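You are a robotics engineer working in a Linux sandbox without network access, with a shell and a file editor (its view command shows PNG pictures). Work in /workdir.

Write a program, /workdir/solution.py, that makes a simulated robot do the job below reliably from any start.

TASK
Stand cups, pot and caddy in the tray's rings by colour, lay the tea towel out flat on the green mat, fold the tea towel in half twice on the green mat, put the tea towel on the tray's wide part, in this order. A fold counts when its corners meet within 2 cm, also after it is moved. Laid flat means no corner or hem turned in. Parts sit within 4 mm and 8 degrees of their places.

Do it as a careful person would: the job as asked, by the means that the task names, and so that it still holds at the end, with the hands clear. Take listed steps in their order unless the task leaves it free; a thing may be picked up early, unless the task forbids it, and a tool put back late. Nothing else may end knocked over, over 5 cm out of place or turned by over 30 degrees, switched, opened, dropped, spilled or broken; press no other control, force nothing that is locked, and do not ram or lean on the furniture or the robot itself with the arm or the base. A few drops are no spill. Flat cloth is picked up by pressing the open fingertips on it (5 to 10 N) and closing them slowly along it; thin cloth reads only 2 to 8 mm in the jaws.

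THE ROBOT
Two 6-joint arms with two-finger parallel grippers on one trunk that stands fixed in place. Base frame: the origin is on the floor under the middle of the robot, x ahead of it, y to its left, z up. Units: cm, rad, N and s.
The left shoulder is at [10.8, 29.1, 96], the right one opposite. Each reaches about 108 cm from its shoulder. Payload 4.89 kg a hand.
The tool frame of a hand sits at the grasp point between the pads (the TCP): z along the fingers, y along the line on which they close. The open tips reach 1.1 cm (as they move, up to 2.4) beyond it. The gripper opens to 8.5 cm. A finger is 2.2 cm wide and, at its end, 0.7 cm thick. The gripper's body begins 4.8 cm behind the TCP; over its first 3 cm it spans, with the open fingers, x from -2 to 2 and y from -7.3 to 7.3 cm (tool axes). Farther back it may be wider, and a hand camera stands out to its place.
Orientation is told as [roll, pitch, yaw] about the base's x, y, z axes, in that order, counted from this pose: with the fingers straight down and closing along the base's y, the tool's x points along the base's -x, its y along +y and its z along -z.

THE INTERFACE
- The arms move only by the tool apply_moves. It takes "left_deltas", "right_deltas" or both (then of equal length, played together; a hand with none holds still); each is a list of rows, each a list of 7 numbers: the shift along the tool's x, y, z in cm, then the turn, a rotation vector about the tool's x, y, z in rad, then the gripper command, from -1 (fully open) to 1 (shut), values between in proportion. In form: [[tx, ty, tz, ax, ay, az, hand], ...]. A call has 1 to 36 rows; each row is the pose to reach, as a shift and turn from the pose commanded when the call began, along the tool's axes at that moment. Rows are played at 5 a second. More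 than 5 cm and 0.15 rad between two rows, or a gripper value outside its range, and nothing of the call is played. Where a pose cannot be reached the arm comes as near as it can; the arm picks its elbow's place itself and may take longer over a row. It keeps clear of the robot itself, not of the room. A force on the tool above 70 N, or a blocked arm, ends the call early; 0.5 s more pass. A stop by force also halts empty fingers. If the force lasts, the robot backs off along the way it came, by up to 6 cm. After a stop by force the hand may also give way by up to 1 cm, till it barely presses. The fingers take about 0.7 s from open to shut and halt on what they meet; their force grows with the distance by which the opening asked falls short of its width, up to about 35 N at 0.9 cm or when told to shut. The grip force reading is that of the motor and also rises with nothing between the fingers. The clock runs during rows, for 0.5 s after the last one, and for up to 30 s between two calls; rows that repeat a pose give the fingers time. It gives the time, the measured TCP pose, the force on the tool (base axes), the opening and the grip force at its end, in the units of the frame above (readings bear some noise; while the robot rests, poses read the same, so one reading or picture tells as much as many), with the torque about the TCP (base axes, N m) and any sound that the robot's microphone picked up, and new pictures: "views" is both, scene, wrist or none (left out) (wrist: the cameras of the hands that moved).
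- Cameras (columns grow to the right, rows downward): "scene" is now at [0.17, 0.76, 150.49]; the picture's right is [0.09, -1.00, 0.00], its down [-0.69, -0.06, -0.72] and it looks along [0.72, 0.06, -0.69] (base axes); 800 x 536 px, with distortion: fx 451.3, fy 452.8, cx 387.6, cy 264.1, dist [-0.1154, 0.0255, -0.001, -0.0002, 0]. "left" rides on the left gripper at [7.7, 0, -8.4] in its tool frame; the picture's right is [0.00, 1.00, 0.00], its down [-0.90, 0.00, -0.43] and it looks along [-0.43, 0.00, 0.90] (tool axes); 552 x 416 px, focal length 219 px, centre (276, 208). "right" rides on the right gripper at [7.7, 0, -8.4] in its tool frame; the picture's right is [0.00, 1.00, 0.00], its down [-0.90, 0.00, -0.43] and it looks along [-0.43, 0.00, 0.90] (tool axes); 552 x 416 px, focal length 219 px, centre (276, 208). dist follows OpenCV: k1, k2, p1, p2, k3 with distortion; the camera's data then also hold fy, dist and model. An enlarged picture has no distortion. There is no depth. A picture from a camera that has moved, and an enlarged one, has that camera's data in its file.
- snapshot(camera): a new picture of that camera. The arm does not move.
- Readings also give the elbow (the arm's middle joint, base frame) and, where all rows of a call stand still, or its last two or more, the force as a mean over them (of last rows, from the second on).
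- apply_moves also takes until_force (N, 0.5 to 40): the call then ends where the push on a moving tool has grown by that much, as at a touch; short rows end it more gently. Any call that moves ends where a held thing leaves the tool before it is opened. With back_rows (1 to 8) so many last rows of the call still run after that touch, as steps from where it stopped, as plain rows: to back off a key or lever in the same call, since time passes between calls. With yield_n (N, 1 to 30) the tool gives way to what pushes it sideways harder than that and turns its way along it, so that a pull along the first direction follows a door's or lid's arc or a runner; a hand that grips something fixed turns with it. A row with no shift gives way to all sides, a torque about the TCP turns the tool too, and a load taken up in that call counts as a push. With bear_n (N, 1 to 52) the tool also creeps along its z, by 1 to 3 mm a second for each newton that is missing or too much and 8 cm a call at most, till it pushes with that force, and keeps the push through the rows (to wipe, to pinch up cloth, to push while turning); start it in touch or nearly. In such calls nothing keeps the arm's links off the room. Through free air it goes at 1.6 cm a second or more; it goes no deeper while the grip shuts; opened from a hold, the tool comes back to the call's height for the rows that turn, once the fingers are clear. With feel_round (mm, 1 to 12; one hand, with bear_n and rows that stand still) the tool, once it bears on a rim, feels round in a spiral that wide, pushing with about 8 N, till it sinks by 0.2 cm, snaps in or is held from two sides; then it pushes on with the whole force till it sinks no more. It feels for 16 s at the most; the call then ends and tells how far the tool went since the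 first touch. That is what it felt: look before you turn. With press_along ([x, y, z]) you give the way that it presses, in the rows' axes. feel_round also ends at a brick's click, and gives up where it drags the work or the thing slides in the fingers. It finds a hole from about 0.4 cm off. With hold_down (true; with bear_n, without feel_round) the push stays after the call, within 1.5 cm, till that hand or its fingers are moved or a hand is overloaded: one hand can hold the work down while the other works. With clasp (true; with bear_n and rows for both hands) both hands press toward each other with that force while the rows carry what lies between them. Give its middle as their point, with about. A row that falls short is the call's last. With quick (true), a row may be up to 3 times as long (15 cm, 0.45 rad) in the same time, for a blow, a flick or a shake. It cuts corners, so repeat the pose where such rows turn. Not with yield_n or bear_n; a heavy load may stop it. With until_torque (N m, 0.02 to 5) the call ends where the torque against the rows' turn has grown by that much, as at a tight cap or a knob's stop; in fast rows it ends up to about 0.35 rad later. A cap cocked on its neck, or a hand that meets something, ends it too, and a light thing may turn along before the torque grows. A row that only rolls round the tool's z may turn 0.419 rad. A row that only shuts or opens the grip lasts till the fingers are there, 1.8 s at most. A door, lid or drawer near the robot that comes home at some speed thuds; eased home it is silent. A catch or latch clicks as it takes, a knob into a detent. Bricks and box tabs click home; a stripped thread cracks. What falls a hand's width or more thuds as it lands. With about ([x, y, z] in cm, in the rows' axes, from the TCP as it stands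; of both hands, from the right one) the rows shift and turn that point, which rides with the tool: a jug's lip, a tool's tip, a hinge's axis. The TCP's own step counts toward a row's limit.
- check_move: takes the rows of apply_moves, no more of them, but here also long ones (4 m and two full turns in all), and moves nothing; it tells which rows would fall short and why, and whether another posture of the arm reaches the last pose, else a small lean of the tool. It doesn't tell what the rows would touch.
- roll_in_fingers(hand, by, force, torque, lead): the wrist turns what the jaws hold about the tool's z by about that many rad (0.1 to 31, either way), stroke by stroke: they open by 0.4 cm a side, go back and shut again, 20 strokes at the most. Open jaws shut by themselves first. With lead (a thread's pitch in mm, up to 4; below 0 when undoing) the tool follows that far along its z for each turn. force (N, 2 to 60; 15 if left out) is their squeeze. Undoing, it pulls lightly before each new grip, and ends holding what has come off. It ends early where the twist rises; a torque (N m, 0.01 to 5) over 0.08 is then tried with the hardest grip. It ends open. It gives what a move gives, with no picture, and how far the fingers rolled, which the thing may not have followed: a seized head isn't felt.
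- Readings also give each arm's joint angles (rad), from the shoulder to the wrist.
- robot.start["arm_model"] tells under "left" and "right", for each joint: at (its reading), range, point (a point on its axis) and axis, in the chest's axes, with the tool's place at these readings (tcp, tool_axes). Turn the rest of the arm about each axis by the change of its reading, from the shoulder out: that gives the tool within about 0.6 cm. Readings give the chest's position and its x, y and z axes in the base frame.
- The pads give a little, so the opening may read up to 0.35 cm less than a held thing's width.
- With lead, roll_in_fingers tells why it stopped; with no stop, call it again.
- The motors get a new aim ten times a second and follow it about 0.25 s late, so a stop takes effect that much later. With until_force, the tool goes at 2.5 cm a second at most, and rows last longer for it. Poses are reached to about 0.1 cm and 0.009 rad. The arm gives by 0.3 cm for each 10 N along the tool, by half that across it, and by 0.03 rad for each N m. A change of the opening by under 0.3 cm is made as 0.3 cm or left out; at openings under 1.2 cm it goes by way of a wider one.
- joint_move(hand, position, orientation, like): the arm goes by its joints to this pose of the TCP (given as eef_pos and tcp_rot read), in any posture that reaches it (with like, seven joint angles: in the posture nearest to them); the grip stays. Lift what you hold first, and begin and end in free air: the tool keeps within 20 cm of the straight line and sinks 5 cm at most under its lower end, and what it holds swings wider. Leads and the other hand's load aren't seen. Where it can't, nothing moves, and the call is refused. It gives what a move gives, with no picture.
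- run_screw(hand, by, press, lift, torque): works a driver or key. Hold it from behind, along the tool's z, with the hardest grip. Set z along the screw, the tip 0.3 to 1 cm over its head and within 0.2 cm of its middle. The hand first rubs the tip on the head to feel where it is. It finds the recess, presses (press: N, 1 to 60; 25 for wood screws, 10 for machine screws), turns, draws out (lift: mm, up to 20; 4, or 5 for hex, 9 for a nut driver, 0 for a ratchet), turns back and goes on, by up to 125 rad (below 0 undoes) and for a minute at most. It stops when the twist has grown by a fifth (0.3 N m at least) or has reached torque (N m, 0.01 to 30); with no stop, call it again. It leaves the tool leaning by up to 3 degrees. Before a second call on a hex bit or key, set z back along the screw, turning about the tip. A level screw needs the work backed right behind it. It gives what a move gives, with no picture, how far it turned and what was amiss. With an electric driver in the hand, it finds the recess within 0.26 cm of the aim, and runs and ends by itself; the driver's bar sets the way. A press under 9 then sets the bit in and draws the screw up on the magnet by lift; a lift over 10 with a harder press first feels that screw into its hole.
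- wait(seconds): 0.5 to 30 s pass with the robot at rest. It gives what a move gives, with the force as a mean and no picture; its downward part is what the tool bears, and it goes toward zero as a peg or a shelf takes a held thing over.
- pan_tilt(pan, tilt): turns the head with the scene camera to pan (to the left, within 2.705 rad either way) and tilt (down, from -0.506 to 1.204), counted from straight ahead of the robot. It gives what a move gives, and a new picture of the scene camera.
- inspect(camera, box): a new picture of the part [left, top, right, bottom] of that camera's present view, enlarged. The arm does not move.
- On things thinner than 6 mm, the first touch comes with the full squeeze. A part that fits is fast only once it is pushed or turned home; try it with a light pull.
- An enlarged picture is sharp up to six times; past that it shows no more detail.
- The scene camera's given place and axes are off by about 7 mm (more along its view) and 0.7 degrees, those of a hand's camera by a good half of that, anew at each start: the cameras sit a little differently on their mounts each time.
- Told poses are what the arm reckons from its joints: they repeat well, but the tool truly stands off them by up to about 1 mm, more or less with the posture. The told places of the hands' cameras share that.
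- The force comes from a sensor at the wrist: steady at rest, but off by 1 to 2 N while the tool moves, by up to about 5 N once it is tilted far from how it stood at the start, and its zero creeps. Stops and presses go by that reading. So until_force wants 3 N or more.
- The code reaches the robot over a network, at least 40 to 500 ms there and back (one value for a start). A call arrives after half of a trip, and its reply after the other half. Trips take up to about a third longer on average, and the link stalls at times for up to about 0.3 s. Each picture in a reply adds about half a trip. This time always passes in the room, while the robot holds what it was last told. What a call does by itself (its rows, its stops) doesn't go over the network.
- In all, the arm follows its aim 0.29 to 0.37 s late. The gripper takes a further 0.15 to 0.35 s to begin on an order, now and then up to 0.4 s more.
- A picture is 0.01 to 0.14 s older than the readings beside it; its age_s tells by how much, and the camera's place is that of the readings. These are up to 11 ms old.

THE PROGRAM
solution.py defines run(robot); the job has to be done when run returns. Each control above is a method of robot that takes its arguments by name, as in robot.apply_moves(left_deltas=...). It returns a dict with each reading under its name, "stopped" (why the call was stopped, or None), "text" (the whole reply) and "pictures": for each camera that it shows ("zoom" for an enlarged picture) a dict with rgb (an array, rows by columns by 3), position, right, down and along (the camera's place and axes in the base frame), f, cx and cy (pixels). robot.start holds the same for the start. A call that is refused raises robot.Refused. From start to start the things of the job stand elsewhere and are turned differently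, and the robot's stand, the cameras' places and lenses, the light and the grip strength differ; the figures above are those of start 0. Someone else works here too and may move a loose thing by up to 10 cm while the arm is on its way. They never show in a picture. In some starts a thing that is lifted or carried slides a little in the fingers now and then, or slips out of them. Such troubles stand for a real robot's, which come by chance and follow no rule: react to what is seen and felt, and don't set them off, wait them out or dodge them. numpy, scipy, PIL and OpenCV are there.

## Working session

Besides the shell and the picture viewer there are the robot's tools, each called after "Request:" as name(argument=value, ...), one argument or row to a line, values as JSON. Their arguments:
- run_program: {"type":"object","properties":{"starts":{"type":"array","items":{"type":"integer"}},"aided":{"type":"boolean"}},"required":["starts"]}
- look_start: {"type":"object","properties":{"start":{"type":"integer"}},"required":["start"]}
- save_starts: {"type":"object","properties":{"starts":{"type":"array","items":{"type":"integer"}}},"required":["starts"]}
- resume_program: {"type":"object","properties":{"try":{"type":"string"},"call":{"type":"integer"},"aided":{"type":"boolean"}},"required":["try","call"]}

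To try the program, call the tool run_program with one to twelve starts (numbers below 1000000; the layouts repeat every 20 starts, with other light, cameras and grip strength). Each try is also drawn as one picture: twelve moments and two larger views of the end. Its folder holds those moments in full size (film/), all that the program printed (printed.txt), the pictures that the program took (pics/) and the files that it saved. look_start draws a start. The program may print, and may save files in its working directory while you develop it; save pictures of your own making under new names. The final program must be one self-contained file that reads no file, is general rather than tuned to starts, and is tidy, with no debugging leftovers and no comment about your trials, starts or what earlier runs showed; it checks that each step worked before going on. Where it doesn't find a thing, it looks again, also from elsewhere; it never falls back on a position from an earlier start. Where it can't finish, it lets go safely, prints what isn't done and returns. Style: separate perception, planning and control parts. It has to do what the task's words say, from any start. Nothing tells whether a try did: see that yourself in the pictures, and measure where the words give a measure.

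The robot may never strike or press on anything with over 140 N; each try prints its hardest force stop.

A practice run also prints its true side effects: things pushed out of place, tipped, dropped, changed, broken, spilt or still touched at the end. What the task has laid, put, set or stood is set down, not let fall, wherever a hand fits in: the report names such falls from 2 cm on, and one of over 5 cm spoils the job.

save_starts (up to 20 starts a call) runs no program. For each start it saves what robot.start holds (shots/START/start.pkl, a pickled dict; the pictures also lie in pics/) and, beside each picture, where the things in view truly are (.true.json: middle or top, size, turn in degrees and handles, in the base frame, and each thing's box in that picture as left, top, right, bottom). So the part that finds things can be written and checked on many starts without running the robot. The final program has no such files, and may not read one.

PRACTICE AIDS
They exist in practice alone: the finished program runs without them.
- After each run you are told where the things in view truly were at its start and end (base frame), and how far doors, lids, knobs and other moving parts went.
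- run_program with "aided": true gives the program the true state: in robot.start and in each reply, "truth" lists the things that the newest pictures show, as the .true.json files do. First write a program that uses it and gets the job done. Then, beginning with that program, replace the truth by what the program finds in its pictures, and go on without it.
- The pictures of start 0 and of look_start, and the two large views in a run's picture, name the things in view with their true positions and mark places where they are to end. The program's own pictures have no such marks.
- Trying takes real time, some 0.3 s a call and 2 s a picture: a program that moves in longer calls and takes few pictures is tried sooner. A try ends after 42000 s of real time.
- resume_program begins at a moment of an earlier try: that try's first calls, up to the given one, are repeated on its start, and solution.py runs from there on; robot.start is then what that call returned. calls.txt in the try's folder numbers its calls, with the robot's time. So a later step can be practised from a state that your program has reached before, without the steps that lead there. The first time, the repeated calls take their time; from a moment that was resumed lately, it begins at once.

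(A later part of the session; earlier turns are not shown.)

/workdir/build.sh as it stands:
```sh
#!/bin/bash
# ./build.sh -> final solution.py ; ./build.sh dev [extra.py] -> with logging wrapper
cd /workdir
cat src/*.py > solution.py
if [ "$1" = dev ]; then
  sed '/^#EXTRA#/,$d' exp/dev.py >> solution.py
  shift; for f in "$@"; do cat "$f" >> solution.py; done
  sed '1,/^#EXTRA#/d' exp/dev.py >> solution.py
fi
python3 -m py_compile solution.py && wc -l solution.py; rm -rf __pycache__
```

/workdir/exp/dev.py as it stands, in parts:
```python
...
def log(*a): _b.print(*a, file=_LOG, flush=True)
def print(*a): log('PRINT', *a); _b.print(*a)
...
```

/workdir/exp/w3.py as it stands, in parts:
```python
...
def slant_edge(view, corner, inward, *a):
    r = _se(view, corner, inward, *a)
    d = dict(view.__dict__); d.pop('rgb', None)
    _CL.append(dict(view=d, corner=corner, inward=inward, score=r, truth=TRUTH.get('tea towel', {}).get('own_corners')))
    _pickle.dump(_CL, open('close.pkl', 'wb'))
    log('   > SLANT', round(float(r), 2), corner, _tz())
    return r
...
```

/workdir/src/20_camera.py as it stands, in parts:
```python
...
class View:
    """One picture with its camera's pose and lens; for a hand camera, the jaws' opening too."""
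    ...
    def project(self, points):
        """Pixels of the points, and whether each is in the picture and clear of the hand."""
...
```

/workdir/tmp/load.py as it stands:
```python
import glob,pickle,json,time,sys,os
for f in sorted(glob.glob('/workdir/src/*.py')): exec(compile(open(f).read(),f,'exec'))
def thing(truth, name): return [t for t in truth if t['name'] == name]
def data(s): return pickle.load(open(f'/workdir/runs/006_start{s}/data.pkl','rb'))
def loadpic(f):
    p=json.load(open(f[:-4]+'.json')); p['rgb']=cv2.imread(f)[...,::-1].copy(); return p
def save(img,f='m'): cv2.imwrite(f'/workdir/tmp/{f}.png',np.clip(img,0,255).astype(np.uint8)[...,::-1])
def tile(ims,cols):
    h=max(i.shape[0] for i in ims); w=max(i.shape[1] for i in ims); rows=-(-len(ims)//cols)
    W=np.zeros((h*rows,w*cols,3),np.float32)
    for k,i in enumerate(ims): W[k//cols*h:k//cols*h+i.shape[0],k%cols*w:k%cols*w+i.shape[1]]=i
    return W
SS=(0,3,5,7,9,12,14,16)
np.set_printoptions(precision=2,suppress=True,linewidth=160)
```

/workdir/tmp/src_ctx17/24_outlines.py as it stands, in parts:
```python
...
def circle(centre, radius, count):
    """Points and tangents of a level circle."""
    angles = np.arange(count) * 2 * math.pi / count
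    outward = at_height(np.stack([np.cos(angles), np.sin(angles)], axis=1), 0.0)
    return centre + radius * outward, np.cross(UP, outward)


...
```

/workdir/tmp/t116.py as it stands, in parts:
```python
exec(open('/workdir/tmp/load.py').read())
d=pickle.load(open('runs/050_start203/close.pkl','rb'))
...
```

```bash
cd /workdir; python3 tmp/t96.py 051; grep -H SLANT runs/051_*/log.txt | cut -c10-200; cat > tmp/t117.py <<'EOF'
exec(open('/workdir/tmp/load.py').read())
import glob
ims=[]
kind=sys.argv[2]
for f in sorted(glob.glob(f'runs/{sys.argv[1]}*/close.pkl')):
    for d in pickle.load(open(f,'rb')):
        k='P' if d['corner'][2]>72.65 else 'H'
        if k!=kind: continue
        v=View.__new__(View); v.__dict__.update(d['view'])
        im=np.ascontiguousarray((v.rgb-20)*200/np.percentile(v.rgb-20,90))
        for c in d['truth'] or []: cv2.circle(im,tuple(int(x) for x in v.project(c)[0]),5,(255,0,0),2)
        im=cv2.resize(im,(320,240),interpolation=cv2.INTER_AREA)
        cv2.putText(im,f"{f.split('start')[1][:3]} {d['score']:.2f} {slant_edge(v,d['corner'],d['inward']):.2f}",(4,16),0,0.55,(255,255,0),1)
        ims.append(im)
save(tile(ims,5))
EOF
./build.sh; python3 tmp/t117.py 051 P
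```

```text
51_start220 F z[0.1 0.1 0.1 0.1] tz0.7 l[0.2 0.4 0.1 0.5] | H 2.5 0.4 tz0.8 l[0.3 0.4] mf0.1 | P 2.6 | T 2.6
51_start221 F z[0.1 0.1 0.1 0.2] tz0.8 l[0.3 0.4 0.2 0.3] | H 0.3 0.7 tz1.0 l[0.3 0.2] mf0.1 | P 0.9 | T 0.9
51_start222 F z[0.7 1.5 0.1 0.1] tz1.5 l[ 0.3 -0.2  0.4  0.2] | H 0.7 1.5 tz1.7 l[0.3 0. ] mf0.3 | P 1.1 | T 0.9
51_start223 F z[0.1 0.1 0.1 0.1] tz1.0 l[0.4 0.1 0.3 0.4] | H 0.6 0.9 tz1.5 l[0.2 0.6] mf0.2 | P 1.2 | T 1.4
51_start224 F z[0.8 0.4 0.1 0.1] tz0.8 l[0.7 0.1 0.4 0.5]
51_start224 F z[0.6 0.9 0.1 0.1] tz0.9 l[ 0.6 -0.   0.3  0.5] | H 2.3 1.1 tz1.4 l[0.2 0.2] mf0.2
51_start225 F z[0.1 0.1 0.1 0.1] tz0.7 l[0.4 0.2 0.4 0.4] | H 0.4 0.7 tz1.2 l[0.3 0.5] mf0.2 | P 1.5 | T 1.4
51_start226 F z[0.1 0.1 0.1 0.1] tz0.6 l[ 0.4 -0.1  0.5  0.5] | H 0.6 1.4 tz2.0 l[0.5 0.8] mf0.2 | P 1.6 | T 1.4
51_start227 F z[0.1 0.1 0.4 0.1] tz0.6 l[0.3 0.3 0.2 0.3] | H 0.5 0.7 tz1.0 l[0.3 0.4] mf0.1 | P 1.2 | T 1.2
51_start228 F z[0.1 0.1 0.3 0.1] tz0.7 l[0.2 0.4 0.3 0.3] | H 0.4 0.3 tz1.1 l[0.2 0.4] mf0.3 | P 1.0 | T 0.8
51_start229 F z[0.1 0.1 0.1 0.1] tz0.8 l[0.2 0.4 0.3 0.2] | H 0.4 0.6 tz1.2 l[0.4 0.4] mf0.2 | P 1.3 | T 1.2
51_start230 F z[0.1 0.2 0.1 0.1] tz0.6 l[0.3 0.1 0.3 0.3] | H 2.4 0.3 tz1.2 l[0.2 0.2] mf0.2
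51_start230 F z[0.1 0.1 0.1 0.1] tz0.8 l[0.5 0.1 0.2 0.3] | H 0.4 0.4 tz1.0 l[0.2 0.4] mf0.1 | P 0.8 | T 0.9
51_start231 F z[0.6 0.1 0.1 0.1] tz0.7 l[0.7 0.4 0.4 0.3] | H 1.1 0.2 tz1.1 l[0.3 0.4] mf0.2 | P 1.9 | T 1.4
start220/log.txt:   > SLANT 0.12 [ 65.4  -35.85  72.45] ([[95.4, -35.1, 72.1], [67.1, -33.9, 72.5], [65.6, -35.8, 72.1], [95.0, -35.2, 72.1]], 0.51, 72.8)
start220/log.txt:   > SLANT 0.2 [ 95.25 -35.48  72.45] ([[95.4, -35.1, 72.1], [67.1, -33.9, 72.5], [65.6, -35.8, 72.1], [95.0, -35.2, 72.1]], 0.51, 72.8)
start220/log.txt:   > SLANT 0.28 [ 79.2  -11.11  72.85] ([[79.5, -11.0, 72.1], [77.4, -9.6, 72.6], [79.2, -11.0, 73.1], [79.3, -11.1, 72.2]], 0.26, 73.5)
start221/log.txt:   > SLANT 0.16 [ 55.63 -20.03  72.46] ([[55.6, -19.9, 72.2], [84.7, -19.4, 72.2], [85.4, -19.3, 72.1], [55.5, -19.6, 72.1]], 0.51, 73.0)
start221/log.txt:   > SLANT 0.13 [ 85.45 -19.48  72.46] ([[55.6, -19.9, 72.2], [84.7, -19.4, 72.2], [85.4, -19.3, 72.1], [55.5, -19.6, 72.1]], 0.51, 73.0)
start221/log.txt:   > SLANT 0.15 [ 71.81 -11.76  72.86] ([[71.8, -11.6, 72.5], [71.2, -11.4, 72.2], [71.7, -11.3, 72.1], [71.1, -11.4, 72.7]], 0.26, 74.1)
start222/log.txt:   > SLANT 0.09 [ 60.35 -30.24  72.44] ([[89.8, -29.6, 73.7], [60.8, -29.7, 73.1], [60.5, -29.9, 72.5], [90.0, -29.7, 72.2]], 0.51, 73.7)
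start222/log.txt:   > SLANT 0.07 [ 90.22 -30.04  72.44] ([[89.8, -29.6, 73.7], [60.8, -29.7, 73.1], [60.5, -29.9, 72.5], [90.0, -29.7, 72.2]], 0.51, 73.7)
start222/log.txt:   > SLANT 0.06 [ 73.35 -11.12  72.84] ([[73.3, -11.7, 72.5], [73.7, -10.7, 72.4], [73.3, -11.1, 72.9], [73.4, -11.3, 72.2]], 0.27, 73.5)
start223/log.txt:   > SLANT 0.3 [ 55.49 -19.77  72.45] ([[55.6, -19.8, 72.2], [85.0, -19.4, 72.1], [85.4, -18.6, 72.1], [55.9, -19.3, 72.1]], 0.51, 73.5)
start223/log.txt:   > SLANT 0.08 [ 85.51 -19.48  72.45] ([[55.6, -19.8, 72.2], [85.0, -19.4, 72.1], [85.4, -18.6, 72.1], [55.9, -19.3, 72.1]], 0.51, 73.5)
start223/log.txt:   > SLANT 0.12 [ 72.15 -12.58  72.85] ([[72.1, -12.3, 72.7], [71.2, -12.3, 72.1], [71.7, -11.5, 72.1], [71.1, -12.3, 72.7]], 0.27, 74.3)
start224/log.txt:   > SLANT 0.1 [ 65.57 -35.71  72.48] ([[95.2, -35.1, 72.5], [67.1, -33.8, 72.4], [65.6, -35.6, 72.5], [94.6, -35.1, 73.4]], 0.51, 73.4)
start224/log.txt:   > SLANT 0.13 [ 95.39 -35.34  72.48] ([[95.2, -35.1, 72.5], [67.1, -33.8, 72.4], [65.6, -35.6, 72.5], [94.6, -35.1, 73.4]], 0.51, 73.4)
start224/log.txt:   > SLANT 0.41 [ 80.13 -11.26  72.88] ([[79.7, -11.5, 72.2], [78.4, -9.8, 72.6], [80.2, -11.2, 72.7], [79.9, -11.6, 72.7]], 0.26, 74.2)
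start225/log.txt:   > SLANT 0.12 [ 60.42 -30.28  72.47] ([[60.6, -30.1, 72.2], [89.7, -30.0, 72.1], [90.2, -29.5, 72.1], [60.8, -29.8, 72.1]], 0.51, 73.2)
start225/log.txt:   > SLANT 0.08 [ 90.2  -30.05  72.47] ([[60.6, -30.1, 72.2], [89.7, -30.0, 72.1], [90.2, -29.5, 72.1], [60.8, -29.8, 72.1]], 0.51, 73.2)
start225/log.txt:   > SLANT 0.13 [ 74.56 -16.94  72.87] ([[74.6, -16.7, 72.6], [74.6, -16.5, 72.2], [74.9, -15.9, 72.1], [73.9, -16.8, 72.7]], 0.26, 73.6)
start226/log.txt:   > SLANT 0.17 [ 60.43 -30.67  72.46] ([[60.6, -30.5, 72.1], [89.6, -30.5, 72.2], [90.5, -29.5, 72.4], [61.2, -30.3, 72.1]], 0.51, 74.0)
start226/log.txt:   > SLANT 0.04 [ 90.81 -30.14  72.46] ([[60.6, -30.5, 72.1], [89.6, -30.5, 72.2], [90.5, -29.5, 72.4], [61.2, -30.3, 72.1]], 0.51, 74.0)
start226/log.txt:   > SLANT 0.21 [ 73.55 -17.46  72.86] ([[73.4, -17.3, 72.7], [72.4, -17.4, 72.1], [73.5, -16.5, 72.3], [72.3, -17.4, 72.8]], 0.26, 74.2)
start227/log.txt:   > SLANT 0.14 [ 60.46 -30.89  72.45] ([[60.4, -30.7, 72.2], [89.9, -30.4, 72.5], [90.4, -30.1, 72.1], [60.9, -30.6, 72.1]], 0.53, 73.0)
start227/log.txt:   > SLANT 0.1 [ 90.52 -30.57  72.45] ([[60.4, -30.7, 72.2], [89.9, -30.4, 72.5], [90.4, -30.1, 72.1], [60.9, -30.6, 72.1]], 0.53, 73.0)
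start227/log.txt:   > SLANT 0.08 [ 74.37 -16.61  72.85] ([[74.5, -16.3, 72.4], [73.4, -16.6, 72.2], [73.9, -16.2, 72.1], [73.5, -16.4, 72.6]], 0.26, 74.3)
start228/log.txt:   > SLANT 0.14 [ 60.31 -30.61  72.47] ([[60.2, -30.4, 72.2], [89.6, -30.1, 72.2], [89.9, -30.0, 72.1], [60.4, -30.1, 72.1]], 0.51, 73.1)
start228/log.txt:   > SLANT 0.09 [ 90.09 -30.46  72.47] ([[60.2, -30.4, 72.2], [89.6, -30.1, 72.2], [89.9, -30.0, 72.1], [60.4, -30.1, 72.1]], 0.51, 73.1)
start228/log.txt:   > SLANT 0.13 [ 74.44 -11.83  72.87] ([[74.4, -11.6, 72.6], [73.5, -11.8, 72.2], [73.7, -11.7, 72.1], [73.9, -11.5, 72.7]], 0.25, 73.6)
start229/log.txt:   > SLANT 0.21 [ 60.18 -30.46  72.41] ([[60.2, -30.2, 72.4], [89.5, -30.1, 72.1], [90.1, -30.0, 72.1], [60.4, -30.0, 72.1]], 0.51, 73.2)
start229/log.txt:   > SLANT 0.21 [ 90.13 -30.31  72.41] ([[60.2, -30.2, 72.4], [89.5, -30.1, 72.1], [90.1, -30.0, 72.1], [60.4, -30.0, 72.1]], 0.51, 73.2)
start229/log.txt:   > SLANT 0.1 [ 74.56 -11.12  72.81] ([[74.6, -10.9, 72.9], [74.0, -10.6, 72.2], [74.5, -10.4, 72.1], [73.7, -11.0, 73.0]], 0.26, 74.2)
start230/log.txt:   > SLANT 0.09 [ 60.62 -30.61  72.46] ([[90.1, -30.2, 72.4], [62.2, -28.7, 72.3], [60.6, -30.5, 72.1], [90.3, -30.4, 72.6]], 0.49, 73.2)
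start230/log.txt:   > SLANT 0.16 [ 90.42 -30.72  72.46] ([[90.1, -30.2, 72.4], [62.2, -28.7, 72.3], [60.6, -30.5, 72.1], [90.3, -30.4, 72.6]], 0.49, 73.2)
start230/log.txt:   > SLANT 0.35 [ 74.35 -10.35  72.86] ([[74.0, -10.3, 72.2], [72.7, -8.8, 72.6], [74.3, -10.2, 73.1], [74.0, -10.5, 72.4]], 0.26, 73.5)
start230/log.txt:   > SLANT 0.07 [ 60.47 -30.71  72.46] ([[90.3, -29.9, 72.6], [60.8, -30.1, 72.4], [60.6, -30.4, 72.6], [90.1, -30.3, 72.6]], 0.51, 73.0)
start230/log.txt:   > SLANT 0.14 [ 90.58 -30.57  72.46] ([[90.3, -29.9, 72.6], [60.8, -30.1, 72.4], [60.6, -30.4, 72.6], [90.1, -30.3, 72.6]], 0.51, 73.0)
start230/log.txt:   > SLANT 0.13 [ 74.25 -10.52  72.86] ([[73.8, -10.4, 72.2], [74.0, -10.1, 72.6], [74.1, -10.3, 72.4], [73.6, -10.7, 72.3]], 0.26, 74.3)
start231/log.txt:   > SLANT 0.16 [ 54.99 -19.55  72.45] ([[84.6, -19.5, 72.5], [55.7, -19.2, 72.8], [54.8, -19.3, 72.1], [84.5, -19.4, 72.3]], 0.52, 73.1)
start231/log.txt:   > SLANT 0.25 [ 85.12 -19.71  72.45] ([[84.6, -19.5, 72.5], [55.7, -19.2, 72.8], [54.8, -19.3, 72.1], [84.5, -19.4, 72.3]], 0.52, 73.1)
start231/log.txt:   > SLANT 0.14 [ 69.7  -12.1   72.85] ([[69.4, -11.8, 72.2], [69.8, -10.5, 72.5], [69.7, -10.7, 73.6], [69.3, -11.8, 72.1]], 0.26, 73.6)
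3095 solution.py
```

View /workdir/tmp/m.png

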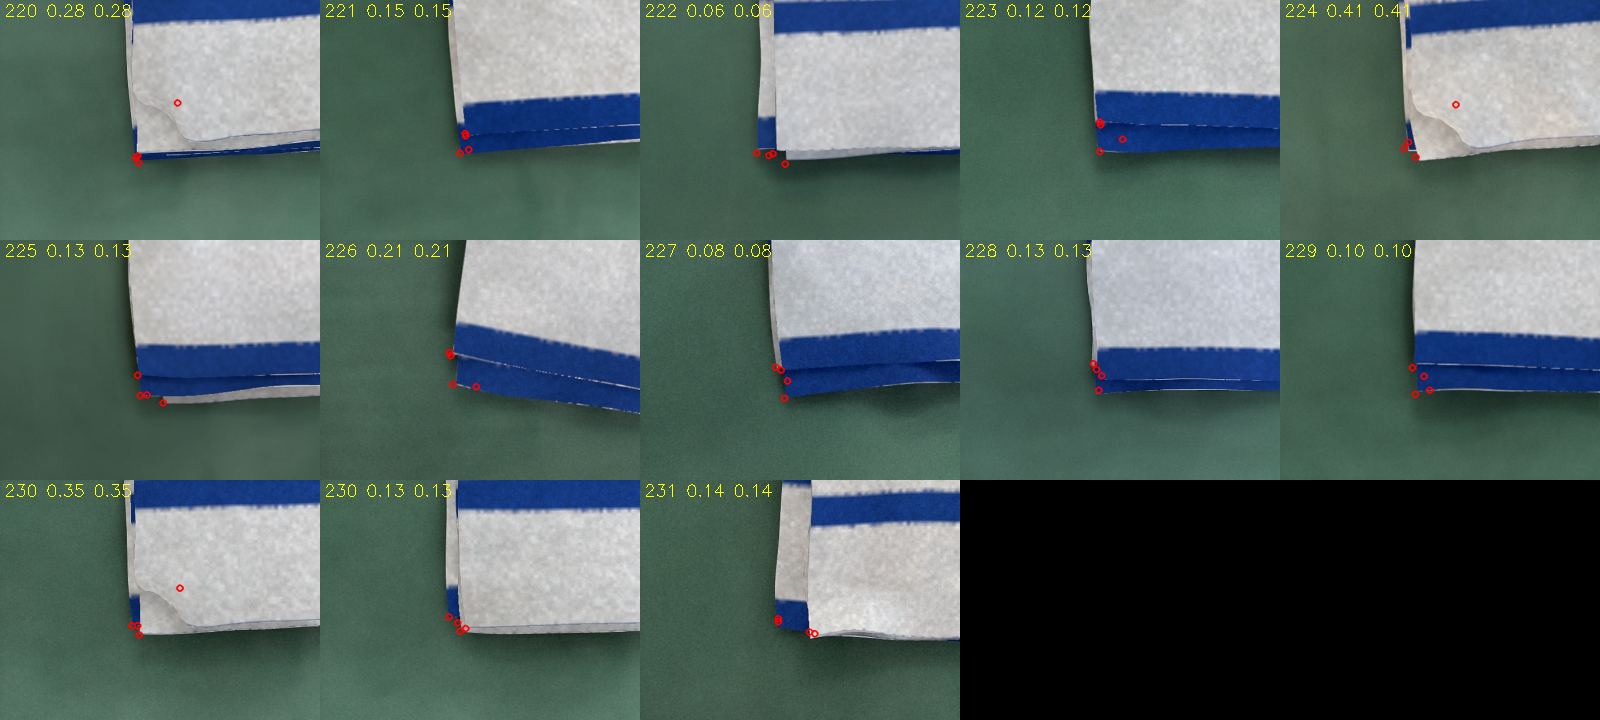

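```bash
cd /workdir && cat > tmp/t118.py <<'EOF'
import glob,re,sys,ast,numpy as np
np.set_printoptions(precision=1,suppress=True,linewidth=200)
rows=[]
for f in sorted(sum([glob.glob(f'runs/{p}*/log.txt') for p in sys.argv[1:]],[])):
    cur=None
    for l in open(f):
        m=re.search(r'(FLAT|HALF|PACKET|TRAY) (\(.*\))',l)
        if not m: continue
        c=np.array(ast.literal_eval(m.group(2))[0])
        if m.group(1)=='FLAT':
            mid=c[:,:2].mean(0); o={}
            for i,p in enumerate(c): o[('n' if p[0]<mid[0] else 'f')+('l' if p[1]>mid[1] else 'r')]=i
            cur=dict(run=f.split('/')[1],o=o,z=c[:,2]-72.03); rows.append(cur)
        elif cur is not None and m.group(1)=='HALF':
            o=cur['o']; cur['hn']=c[o['nl']]-c[o['nr']]; cur['hf']=c[o['fl']]-c[o['fr']]
        elif cur is not None:
            cur[m.group(1)]=max(np.linalg.norm(a-b) for a in c for b in c)
for r in sorted(rows,key=lambda r:(r['o']['nl'],r['o']['nr'])):
    o=r['o']
    print(r['run'],'nl',o['nl'],'nr',o['nr'],'z(nl nr fl fr)',r['z'][[o[k] for k in ('nl','nr','fl','fr')]],'near',r.get('hn'),'far',r.get('hf'),'P %.1f T %.1f'%(r.get('PACKET',-1),r.get('TRAY',-1)))
EOF
python3 tmp/t118.py 038 041 043 049 051
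```

```text
041_start78 nl 0 nr 3 z(nl nr fl fr) [0.1 0.7 0.6 0.7] near [-0.2  0.7 -0.2] far [-0.3  1.5 -0.7] P 1.0 T -1.0
041_start78 nl 0 nr 3 z(nl nr fl fr) [0.5 0.7 0.7 0.1] near [ 0.6  0.9 -1.2] far [1.5 3.3 0. ] P -1.0 T -1.0
043_start98 nl 0 nr 3 z(nl nr fl fr) [0.5 0.6 0.7 0.2] near [-0.3 -0.3 -0.3] far [ 0.  -0.2 -0.2] P 0.8 T 1.0
038_start63 nl 1 nr 2 z(nl nr fl fr) [0.1 0.1 0.4 0.2] near [0.8 0.4 0. ] far [-0.1  2.7 -0.9] P -1.0 T -1.0
038_start63 nl 1 nr 2 z(nl nr fl fr) [0.8 0.1 0.4 0.7] near [ 0.8  0.8 -0.4] far [ 0.3 -0.2 -0.8] P 1.7 T 3.2
038_start66 nl 1 nr 2 z(nl nr fl fr) [0.1 0.2 0.1 0.3] near [ 0.1  0.3 -0.2] far [-0.1  0.3 -0.2] P 0.7 T 1.8
038_start68 nl 1 nr 2 z(nl nr fl fr) [0.1 0.1 0.1 0.1] near [ 0.6  0.2 -0.3] far [ 0.2  0.3 -0.1] P 1.2 T 2.1
038_start71 nl 1 nr 2 z(nl nr fl fr) [0.1 0.1 0.1 0.3] near [ 0.4  0.4 -0.1] far [ 0.1  0.2 -0.2] P 1.4 T 2.4
041_start72 nl 1 nr 2 z(nl nr fl fr) [0.1 0.1 0.1 0.3] near [ 0.1  0.3 -0.2] far [-0.3  0.2 -0.3] P 0.9 T 1.0
041_start74 nl 1 nr 2 z(nl nr fl fr) [0.1 0.1 0.1 0.1] near [ 0.2  0.1 -0.2] far [ 0.3  0.2 -0.1] P 0.7 T 0.7
041_start78 nl 1 nr 2 z(nl nr fl fr) [0.1 0.4 0.1 1.4] near [ 0.5  0.3 -0.2] far [ 0.2 -0.2 -1.5] P 1.3 T -1.0
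043_start86 nl 1 nr 2 z(nl nr fl fr) [0.1 0.1 0.1 0.1] near [ 0.2  0.4 -0.2] far [-0.1  0.1 -0.2] P 0.6 T 0.9
043_start88 nl 1 nr 2 z(nl nr fl fr) [0.1 0.4 0.1 0.1] near [ 1.9  1.4 -0.3] far [0.6 0.4 0. ] P 2.3 T 2.3
049_start203 nl 1 nr 2 z(nl nr fl fr) [0.1 0.1 0.1 0.1] near [ 0.4  0.4 -0.2] far [-0.1  0.5  0. ] P 3.1 T 3.5
049_start89 nl 1 nr 2 z(nl nr fl fr) [0.1 0.1 0.3 0.1] near [1.8 1.6 0.4] far [0.6 1.  0. ] P 1.3 T 1.3
049_start91 nl 1 nr 2 z(nl nr fl fr) [0.1 0.1 0.1 0.3] near [-0.1  0.3 -0.1] far [ 0.1  0.2 -0.3] P 0.7 T 0.9
049_start93 nl 1 nr 2 z(nl nr fl fr) [0.1 0.1 0.2 2. ] near [ 0.4  0.3 -0.1] far [ 1.1 -0.5 -1.8] P 1.2 T 1.4
051_start220 nl 1 nr 2 z(nl nr fl fr) [0.1 0.1 0.1 0.1] near [1.5 1.9 0.4] far [0.4 0.1 0. ] P 2.6 T 2.6
051_start224 nl 1 nr 2 z(nl nr fl fr) [0.1 0.6 0.1 0.9] near [ 1.5  1.8 -0.1] far [ 0.6  0.  -0.9] P -1.0 T -1.0
051_start230 nl 1 nr 2 z(nl nr fl fr) [0.1 0.1 0.1 0.2] near [1.6 1.8 0.2] far [-0.2  0.2 -0.2] P -1.0 T -1.0
051_start230 nl 1 nr 2 z(nl nr fl fr) [0.1 0.1 0.1 0.1] near [ 0.2  0.3 -0.2] far [0.2 0.4 0. ] P 0.8 T 0.9
038_start63 nl 2 nr 1 z(nl nr fl fr) [0.8 1.6 0.3 0.1] near [-0.6 -0.4 -1.8] far [-0.2  0.4 -0.7] P -1.0 T -1.0
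038_start69 nl 2 nr 1 z(nl nr fl fr) [1.1 0.1 0.1 0.2] near [-0.6  0.1 -0.3] far [-0.2  0.6 -0.2] P 2.3 T 2.2
041_start76 nl 2 nr 1 z(nl nr fl fr) [0.4 1.5 0.1 0.1] near [-1.3  0.8 -1.6] far [-0.3  0.4 -0.2] P 1.9 T 2.1
043_start90 nl 2 nr 1 z(nl nr fl fr) [0.1 0.1 0.1 0.5] near [-0.3  0.6 -0.2] far [-0.1  0.5 -0.6] P 0.8 T 0.9
049_start84 nl 2 nr 1 z(nl nr fl fr) [0.5 0.4 0.1 0.1] near [-0.3  0.3 -0.7] far [-0.3  0.2 -0.1] P 1.5 T 1.4
051_start222 nl 2 nr 1 z(nl nr fl fr) [0.1 0.7 0.1 1.5] near [-0.3 -0.2 -0.6] far [ 0.2 -0.1 -1.5] P 1.1 T 0.9
051_start224 nl 2 nr 1 z(nl nr fl fr) [0.1 0.8 0.1 0.4] near None far None P -1.0 T -1.0
051_start231 nl 2 nr 1 z(nl nr fl fr) [0.1 0.6 0.1 0.1] near [-0.9 -0.1 -0.7] far [-0.1  0.1 -0.2] P 1.9 T 1.4
038_start61 nl 3 nr 0 z(nl nr fl fr) [0.2 0.1 0.1 0.1] near [ 0.3  0.2 -0.1] far [0.9 0.2 0.1] P 1.6 T 1.5
038_start62 nl 3 nr 0 z(nl nr fl fr) [2.2 0.1 0.1 0.1] near [0.7 0.2 0. ] far [0.7 0.7 0.2] P 1.8 T 2.3
038_start64 nl 3 nr 0 z(nl nr fl fr) [0.1 0.1 0.1 0.1] near [ 0.6  0.2 -0.2] far [ 0.9  0.2 -0.1] P 2.0 T 2.5
038_start65 nl 3 nr 0 z(nl nr fl fr) [0.2 0.1 0.1 0.1] near [-0.3  0.6 -0.4] far [ 0.4  0.1 -0.1] P 1.2 T 2.8
038_start67 nl 3 nr 0 z(nl nr fl fr) [0.1 0.7 0.1 0.1] near [-0.1  0.  -0.9] far [ 0.4  0.5 -0.1] P 1.2 T 2.9
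041_start73 nl 3 nr 0 z(nl nr fl fr) [0.2 0.1 0.1 0.1] near [-0.2  0.2 -0.1] far [0.8 0.1 0. ] P 0.9 T 0.9
041_start77 nl 3 nr 0 z(nl nr fl fr) [0.2 0.1 0.1 0.1] near [0.6 0.5 0. ] far [0.9 0.1 0.1] P 1.5 T 1.6
041_start78 nl 3 nr 0 z(nl nr fl fr) [0.2 0.6 0.1 0.1] near [ 0.1  0.3 -0.5] far [ 0.4  0.2 -0.1] P 1.1 T -1.0
041_start80 nl 3 nr 0 z(nl nr fl fr) [0.1 0.1 0.1 0.1] near [1.  1.6 0.6] far [ 0.1 -0.2 -0.2] P 2.4 T 2.1
041_start81 nl 3 nr 0 z(nl nr fl fr) [0.1 0.1 0.1 0.1] near [ 0.4  0.4 -0.1] far [0.6 0.5 0. ] P 1.8 T 1.9
041_start82 nl 3 nr 0 z(nl nr fl fr) [0.1 0.1 0.1 0.1] near [ 0.4 -0.2 -0.1] far [ 0.5  0.5 -0.1] P 1.2 T 1.0
041_start83 nl 3 nr 0 z(nl nr fl fr) [0.1 0.1 0.6 0.1] near [ 0.1  0.5 -0.1] far [ 0.6  0.2 -0.1] P 1.1 T 1.1
043_start85 nl 3 nr 0 z(nl nr fl fr) [0.1 0.1 0.5 0.3] near [ 0.   0.4 -0.1] far [ 0.2  0.8 -0.3] P 1.1 T 1.3
043_start87 nl 3 nr 0 z(nl nr fl fr) [0.1 0.1 0.7 0.4] near [ 0.4  0.1 -0.2] far [ 0.7  0.1 -0.8] P 1.2 T 1.4
043_start92 nl 3 nr 0 z(nl nr fl fr) [0.2 0.1 0.1 0.1] near [-0.2  0.1 -0.1] far [ 0.9 -0.2 -0.2] P 1.1 T 1.3
049_start200 nl 3 nr 0 z(nl nr fl fr) [0.1 0.1 0.1 0.1] near [ 0.4  0.7 -0.1] far [ 0.8 -0.3  0. ] P 1.4 T 1.2
049_start201 nl 3 nr 0 z(nl nr fl fr) [0.1 0.1 0.1 0.1] near [-0.2  0.4 -0.1] far [0.8 0.1 0. ] P 0.8 T 0.9
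049_start202 nl 3 nr 0 z(nl nr fl fr) [0.8 0.1 0.1 0.2] near [0.6 0.3 0. ] far [ 0.8  0.2 -0.1] P 1.8 T 1.9
049_start215 nl 3 nr 0 z(nl nr fl fr) [0.1 0.1 0.1 0.1] near [-0.1  0.2 -0.5] far [ 0.3 -1.3 -0.3] P 1.5 T 1.9
049_start216 nl 3 nr 0 z(nl nr fl fr) [0.3 0.6 0.1 1.5] near [ 0.5  0.3 -0.5] far [ 1.5 -0.3 -1.4] P 1.4 T 1.6
049_start217 nl 3 nr 0 z(nl nr fl fr) [0.2 0.2 0.1 0.1] near [ 0.5  0.  -0.2] far [0.7 0.5 0.1] P 1.2 T 1.3
051_start221 nl 3 nr 0 z(nl nr fl fr) [0.2 0.1 0.1 0.1] near [-0.1  0.3 -0.1] far [ 0.7  0.1 -0.1] P 0.9 T 0.9
051_start223 nl 3 nr 0 z(nl nr fl fr) [0.1 0.1 0.1 0.1] near [ 0.3  0.5 -0.1] far [0.4 0.8 0. ] P 1.2 T 1.4
051_start225 nl 3 nr 0 z(nl nr fl fr) [0.1 0.1 0.1 0.1] near [ 0.2  0.3 -0.1] far [0.5 0.5 0. ] P 1.5 T 1.4
051_start226 nl 3 nr 0 z(nl nr fl fr) [0.1 0.1 0.1 0.1] near [0.6 0.2 0. ] far [0.9 1.  0.2] P 1.6 T 1.4
051_start227 nl 3 nr 0 z(nl nr fl fr) [0.1 0.1 0.4 0.1] near [ 0.5  0.1 -0.1] far [ 0.5  0.3 -0.4] P 1.2 T 1.2
051_start228 nl 3 nr 0 z(nl nr fl fr) [0.1 0.1 0.3 0.1] near [ 0.2  0.3 -0.1] far [ 0.3  0.1 -0.1] P 1.0 T 0.8
051_start229 nl 3 nr 0 z(nl nr fl fr) [0.1 0.1 0.1 0.1] near [ 0.2  0.2 -0.3] far [0.6 0.1 0. ] P 1.3 T 1.2
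```

```bash
cd /workdir && cat src/44_pinches.py | sed -n 1,151p; sed -n 1,60p src/46_tracks.py; sed -n 55,91p src/45_strokes.py
```

```text
# ======================================================================================
# Planning: where to pinch the towel
# ======================================================================================

SIDE = {"left": 1, "right": -1}
TRAIL = {hand: unit([0.35, side]) for hand, side in SIDE.items()}  # from a hand to the tail it lays
PARTED, PINCH_OPENING, WIDE_OPENING = 2.8, 3.5, 8.0  # to let cloth go, pinch it and slide it
LEANS = sorted(np.arange(-0.7, 0.71, 0.05), key=abs)


@dataclass
class Pinch:
    """Open fingertips set down at a spot; the ridge that they raise has the hand's yaw."""
    arm: Arm
    spot: np.ndarray
    ridge: np.ndarray
    opening: float
    pose: Pose

    def at(self, xy, z, turned=0.0, lean=(0.0, 0.0)):
        """The pose that has the shut fingertips at another place."""
        return self.arm.placing(SHUT_TIP, at_height(xy, z), self.pose.yaw + turned, np.array(lean))


def fingertips_on(spot, z, yaw, lean, opening):
    """The pose with both open fingertips at height z. For that it leans about its closing line."""
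    tips = at_height(spot, z + FINGER_HALF_WIDTH * abs(math.sin(lean)))
    return Pose.placing(tip_reach(opening) * UP, tips, yaw, lean * heading(yaw))


def can_set_down(arm, pose):
    return arm.reaches(pose) and arm.reaches(pose.shifted(4.0 * UP))


def plan_pinch(arm, spot, ridge, z, opening, later_ridge=None):
    """The handiest way to set both fingertips down astride a ridge, or None; and its cost.

    With a later ridge, the hand may face either way, and has room to be turned to that.
    """
    half_turns = (0,) if later_ridge is None else (0, -1, 1, -2, 2)
    turned = 0.0 if later_ridge is None else turn_between(ridge, later_ridge)
    best = (None, math.inf)
    for half_turn, lean in itertools.product(half_turns, LEANS):
        yaw = angle_of(ridge) + half_turn * math.pi
        cost = 2 * lean ** 2 + 0.3 * (half_turn % 2) + 0.03 * abs(yaw)
        if cost < best[1] and abs(yaw + turned) < arm.roll_limit - 0.7:
            pose = fingertips_on(spot, z, yaw, lean, opening)
            if can_set_down(arm, pose):
                best = (Pinch(arm, spot, ridge, opening, pose), cost)
    return best


def spot_near(towel, tip, ridge, opening, spare):
    """The place next to a tip at which both fingertips come down well within the cloth."""
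    spots = tip.place + square_of_shifts(7.0, 0.2)[:, :2]
    spots = np.vstack([spots[towel.top.lookup(towel.depth, spots) > 0], tip.place])
    pads = np.array([a * FINGER_HALF_WIDTH * ridge + b * opening / 2 * left_of(ridge)
                     for a in (-1, 1) for b in (-1, 1)])
    depths = towel.top.lookup(towel.depth, spots[:, None] + pads).min(axis=1)
    return spots[np.argmin(np.linalg.norm(spots - tip.place, axis=1)
                           + 4.0 * spare * np.maximum(spare - depths, 0))]


class Misses:
    """Where the towel was tried in vain; there the next pinch goes further in, and wider."""

    def __init__(self):
        self.places = []

    def count(self, place):
        return sum(distance(place, other) < 6.0 for other in self.places)


def plan_tip_pinch(arm, towel, tip, ridge, z, misses, later_ridge):
    """A pinch at a tip, and its cost. If the arm can't reach it otherwise, it is set askew."""
    count = min(misses.count(tip.place), 3)
    opening = PINCH_OPENING + 0.7 * count
    for skew in (0.0, 0.3, -0.3, 0.6, -0.6):
        skewed = heading(angle_of(ridge) + skew)
        spot = spot_near(towel, tip, skewed, opening, 0.75 + 0.4 * count)
        pinch, cost = plan_pinch(arm, spot, skewed, z, opening, later_ridge)
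        if pinch:
            return pinch, cost + abs(skew)
    return None, math.inf


def plan_spread(arms, towel, z, misses, shunned_way):
    """Pinches at the two tips that are likeliest to be the ends of a long hem, or None; and the
    way in which to lay the towel out, which is such that the hem leads and doesn't fold back."""
    best = (0.0, None, None)
    for pair in itertools.permutations(towel.tips(), 2):
        span, line = distance(pair[0].place, pair[1].place), unit(pair[0].place - pair[1].place)
        may_be_hem = span < TOWEL_LENGTH + 2
        if span < TOWEL_WIDTH + 1 or line[1] < 0.3 or (towel.is_open and not may_be_hem):
            continue
        corners = [tip for hand, tip in zip(HANDS, pair) if -SIDE[hand] * tip.along @ line > 0.92]
        as_hem = (may_be_hem * (1 + 2 * sum(tip.likeness for tip in corners))
                  * towel.striped_share(pair[0].place, pair[1].place) ** 2)
        merit = (math.prod((0.4 + tip.likeness) * 0.6 ** misses.count(tip.place) for tip in pair)
                 * (0.5 + as_hem) * min(span / TOWEL_LENGTH, 1.05) ** 4)
        pinches = {}
        for hand, tip in zip(HANDS, pair):
            pinches[hand], cost = plan_tip_pinch(arms[hand], towel, tip, -SIDE[hand] * line, z,
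                                                 misses, -SIDE[hand] * LEFTWARD)
            merit *= math.exp(-0.5 * cost)
        body_is_near = sum(tip.likeness * tip.across @ left_of(line) for tip in corners) > 0.5
        way = AHEAD if body_is_near else -AHEAD
        merit *= 0.3 if way @ shunned_way > 0.5 else 1.0
        if merit > best[0]:
            best = (merit, pinches, way)
    return best[1:]


def plan_lift(arms, towel, z, misses):
    """A hand and its pinch at the tip that is likeliest to be a corner, or None."""
    best = (0.0, None)
    for tip, hand in itertools.product(towel.tips(), HANDS):
        pinch, cost = plan_tip_pinch(arms[hand], towel, tip, unit(tip.along + tip.across), z,
                                     misses, TRAIL[hand])
        merit = ((0.3 + tip.likeness) * distance(tip.place, towel.outline.mean(axis=0))
                 * 0.5 ** misses.count(tip.place) * math.exp(-cost))
        if merit > best[0]:
            best = (merit, (hand, pinch))
    return best[1]


def plan_fetch(arms, hand, spots, obstacles, misses):
    """A pinch on a heap that is known by its stripes: at its outer end, else where there is room."""
    heap = Rectangle.around(spots)
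    end, outward = stripes_end(spots, SIDE[hand] * np.sign(heap.along[1]) * heap.along)
    places = [end - inset * outward for inset in (2.6, 4.0)]
    places += sorted(spots[::max(len(spots) // 40, 1)], key=lambda spot: distance(spot, end))
    for spot in places[min(misses.count(end), 1):]:
        opening = PINCH_OPENING + 1.2 * min(misses.count(spot), 3)
        z = obstacles.tray.ground_at(spot)
        pinch, _ = plan_pinch(arms[hand], spot, -outward, z, opening, TRAIL[hand])
        if pinch and misses.count(spot) < 4 and obstacles.leave_room_for(pinch):
            return pinch
    return None


def plan_crease(arms, outline, z):
    """Pinches near both ends of the line that halves the towel's length; the left hand is nearer."""
    way = unit(outline.point(1, 0) - outline.point(-1, 0))
    pinches = {hand: plan_pinch(arms[hand], outline.point(-side, 0) + 1.8 * side * way, way, z,
                                PINCH_OPENING)[0] for hand, side in SIDE.items()}
    if not all(pinches.values()):
        raise Trouble("the towel's middle line is out of reach")
    return pinches


# ======================================================================================
# Planning: the paths that lay, fold and drag the towel
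# ======================================================================================

@dataclass
class Hold:
    """Two pinches that are carried as one. A bearing is that from the right one to the left."""
    pinches: dict

    def __post_init__(self):
        left, right = (self.pinches[hand].spot for hand in HANDS)
        self.middle, self.bearing = (left + right) / 2, angle_of(left - right)
        self.span = distance(left, right)

    def paths(self, stations):
        """Each hand's poses at stations of middle, z, bearing and, if given, lean."""
        return {hand: [pinch.at(middle + SIDE[hand] * self.span / 2 * heading(bearing), z,
                                wrap(bearing - self.bearing), *lean)
                       for middle, z, bearing, *lean in stations]
                for hand, pinch in self.pinches.items()}

    def lifting(self, middle, bearing, table_z, height):
        """Stations that lift the cloth clear and then bring it over another place."""
        return [(self.middle + gone * (middle - self.middle), table_z + risen * height,
                 self.bearing + gone * wrap(bearing - self.bearing))
                for gone, risen in ((0.0, 0.3), (0.1, 0.8), (0.5, 1.0), (1.0, 1.0))]


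def laying_track(hang, travel, last_height, glide=9.0):
    """(Distance gone, height) of a hand that lays hanging cloth out behind itself.

    The tail starts well clear and glides onto the table at a shallow angle, so that it isn't
    turned under. At the end the cloth is dragged a little, which smooths it.
    """
    return [(0.0, hang + 2.8), (glide, hang - 0.3 * glide + 1.1),
            (min(0.85 * hang + 0.67 * glide, travel - 4.0), 0.2 * hang + 1.0),
            (travel - 2.0, last_height + 1.0), (travel, last_height)]


@dataclass
class FaceGrip:
    """A hand with its pads along a hem, beyond which the cloth lies ahead in a frame (x, y, angle).

    It keeps to a lane of that y, points by `swing` to the left and has its camera on one `side`.
    A station is the x and the height over the table of the lower fingertip, the fingers' pitch
    down from level, and the opening.
    """
    table_z: float
    lane: float
    swing: float
    side: int
    frame: np.ndarray = (0.0, 0.0, 0.0)

    def pose(self, x, height, pitch, opening):
        level = Pose(np.zeros(3), self.swing - self.side * math.pi / 2,
                     math.pi / 2 * heading(self.swing))
        axes = turn((0.0, pitch, 0.0)) @ level.axes
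        tip = (x, self.lane, self.table_z + height)

def plan_overhang(arms, outline, edge_x, overhang, middle_y, z):
    """Strokes that square the towel to the table's edge and slide its near hem straight over it.

    They go by the far hem, since the near one may be out of sight.
    """
    start = np.array([*outline.point(1, 0), outline.heading])
    end = np.array([edge_x - overhang + TOWEL_WIDTH, middle_y, 0.0])
    run_in = np.clip(start[0] - end[0], 0.0, overhang + 0.3)
    stations = [*np.linspace(start, end + (run_in, 0.0, 0.0), 3), end]
    back, aside = TOWEL_WIDTH - overhang - 0.8 - WIDE_OPENING / 2, outline.breadths[0] / 2 - 1.8
    return {hand: plan_stroke(arms[hand], stations, (-back, side * aside), -side * math.pi / 2, z,
                              WIDE_OPENING) for hand, side in SIDE.items()}


def plan_packet_overhang(arm, middle, angle, edge_x, z):
    """A stroke that turns the packet's open end ahead and slides its closed end over the edge."""
    turned = (middle[0] + abs(angle), middle[1], 0.0)
    end = (edge_x - PACKET_OVERHANG + TOWEL_LENGTH / 4 - 0.2 * abs(angle), middle[1], 0.0)
    stations = [*np.linspace((*middle, angle), turned, 7), end]
    return plan_stroke(arm, stations, (0.0, 0.0), math.pi / 2, z, WIDE_OPENING)


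def plan_scoop(arm, corner, z, astride=False):
    """Poses that take a fingertip out over a corner and down on it. A flap that stands up there
    or lies on top is lifted over its fold and laid down.

    The inner finger does this; or else the outer one, so that the jaws end astride the fold.
    """
    flap = max(corner.lack, 1.2)
    insets, heights = np.array([(2 * flap + 0.6, 0.0), (2 * flap - 0.4, 0.2),
                                (flap - 0.3, 0.7 * flap), (0.0, 0.5 * flap), (0.0, -0.1)]).T
    insets = insets + (PINCH_OPENING / 2 + 0.7 if astride else -PINCH_OPENING / 2)
    stations = at_height(corner.place + insets[:, None] * corner.inward, 0.0)
    yaw = wrap(2 * angle_of(left_of(corner.inward))) / 2
    poses = plan_stroke(arm, stations, (0.0, 0.0), yaw, z, PINCH_OPENING)
    return [pose.shifted(height * UP) for pose, height in zip(poses, heights)]
```

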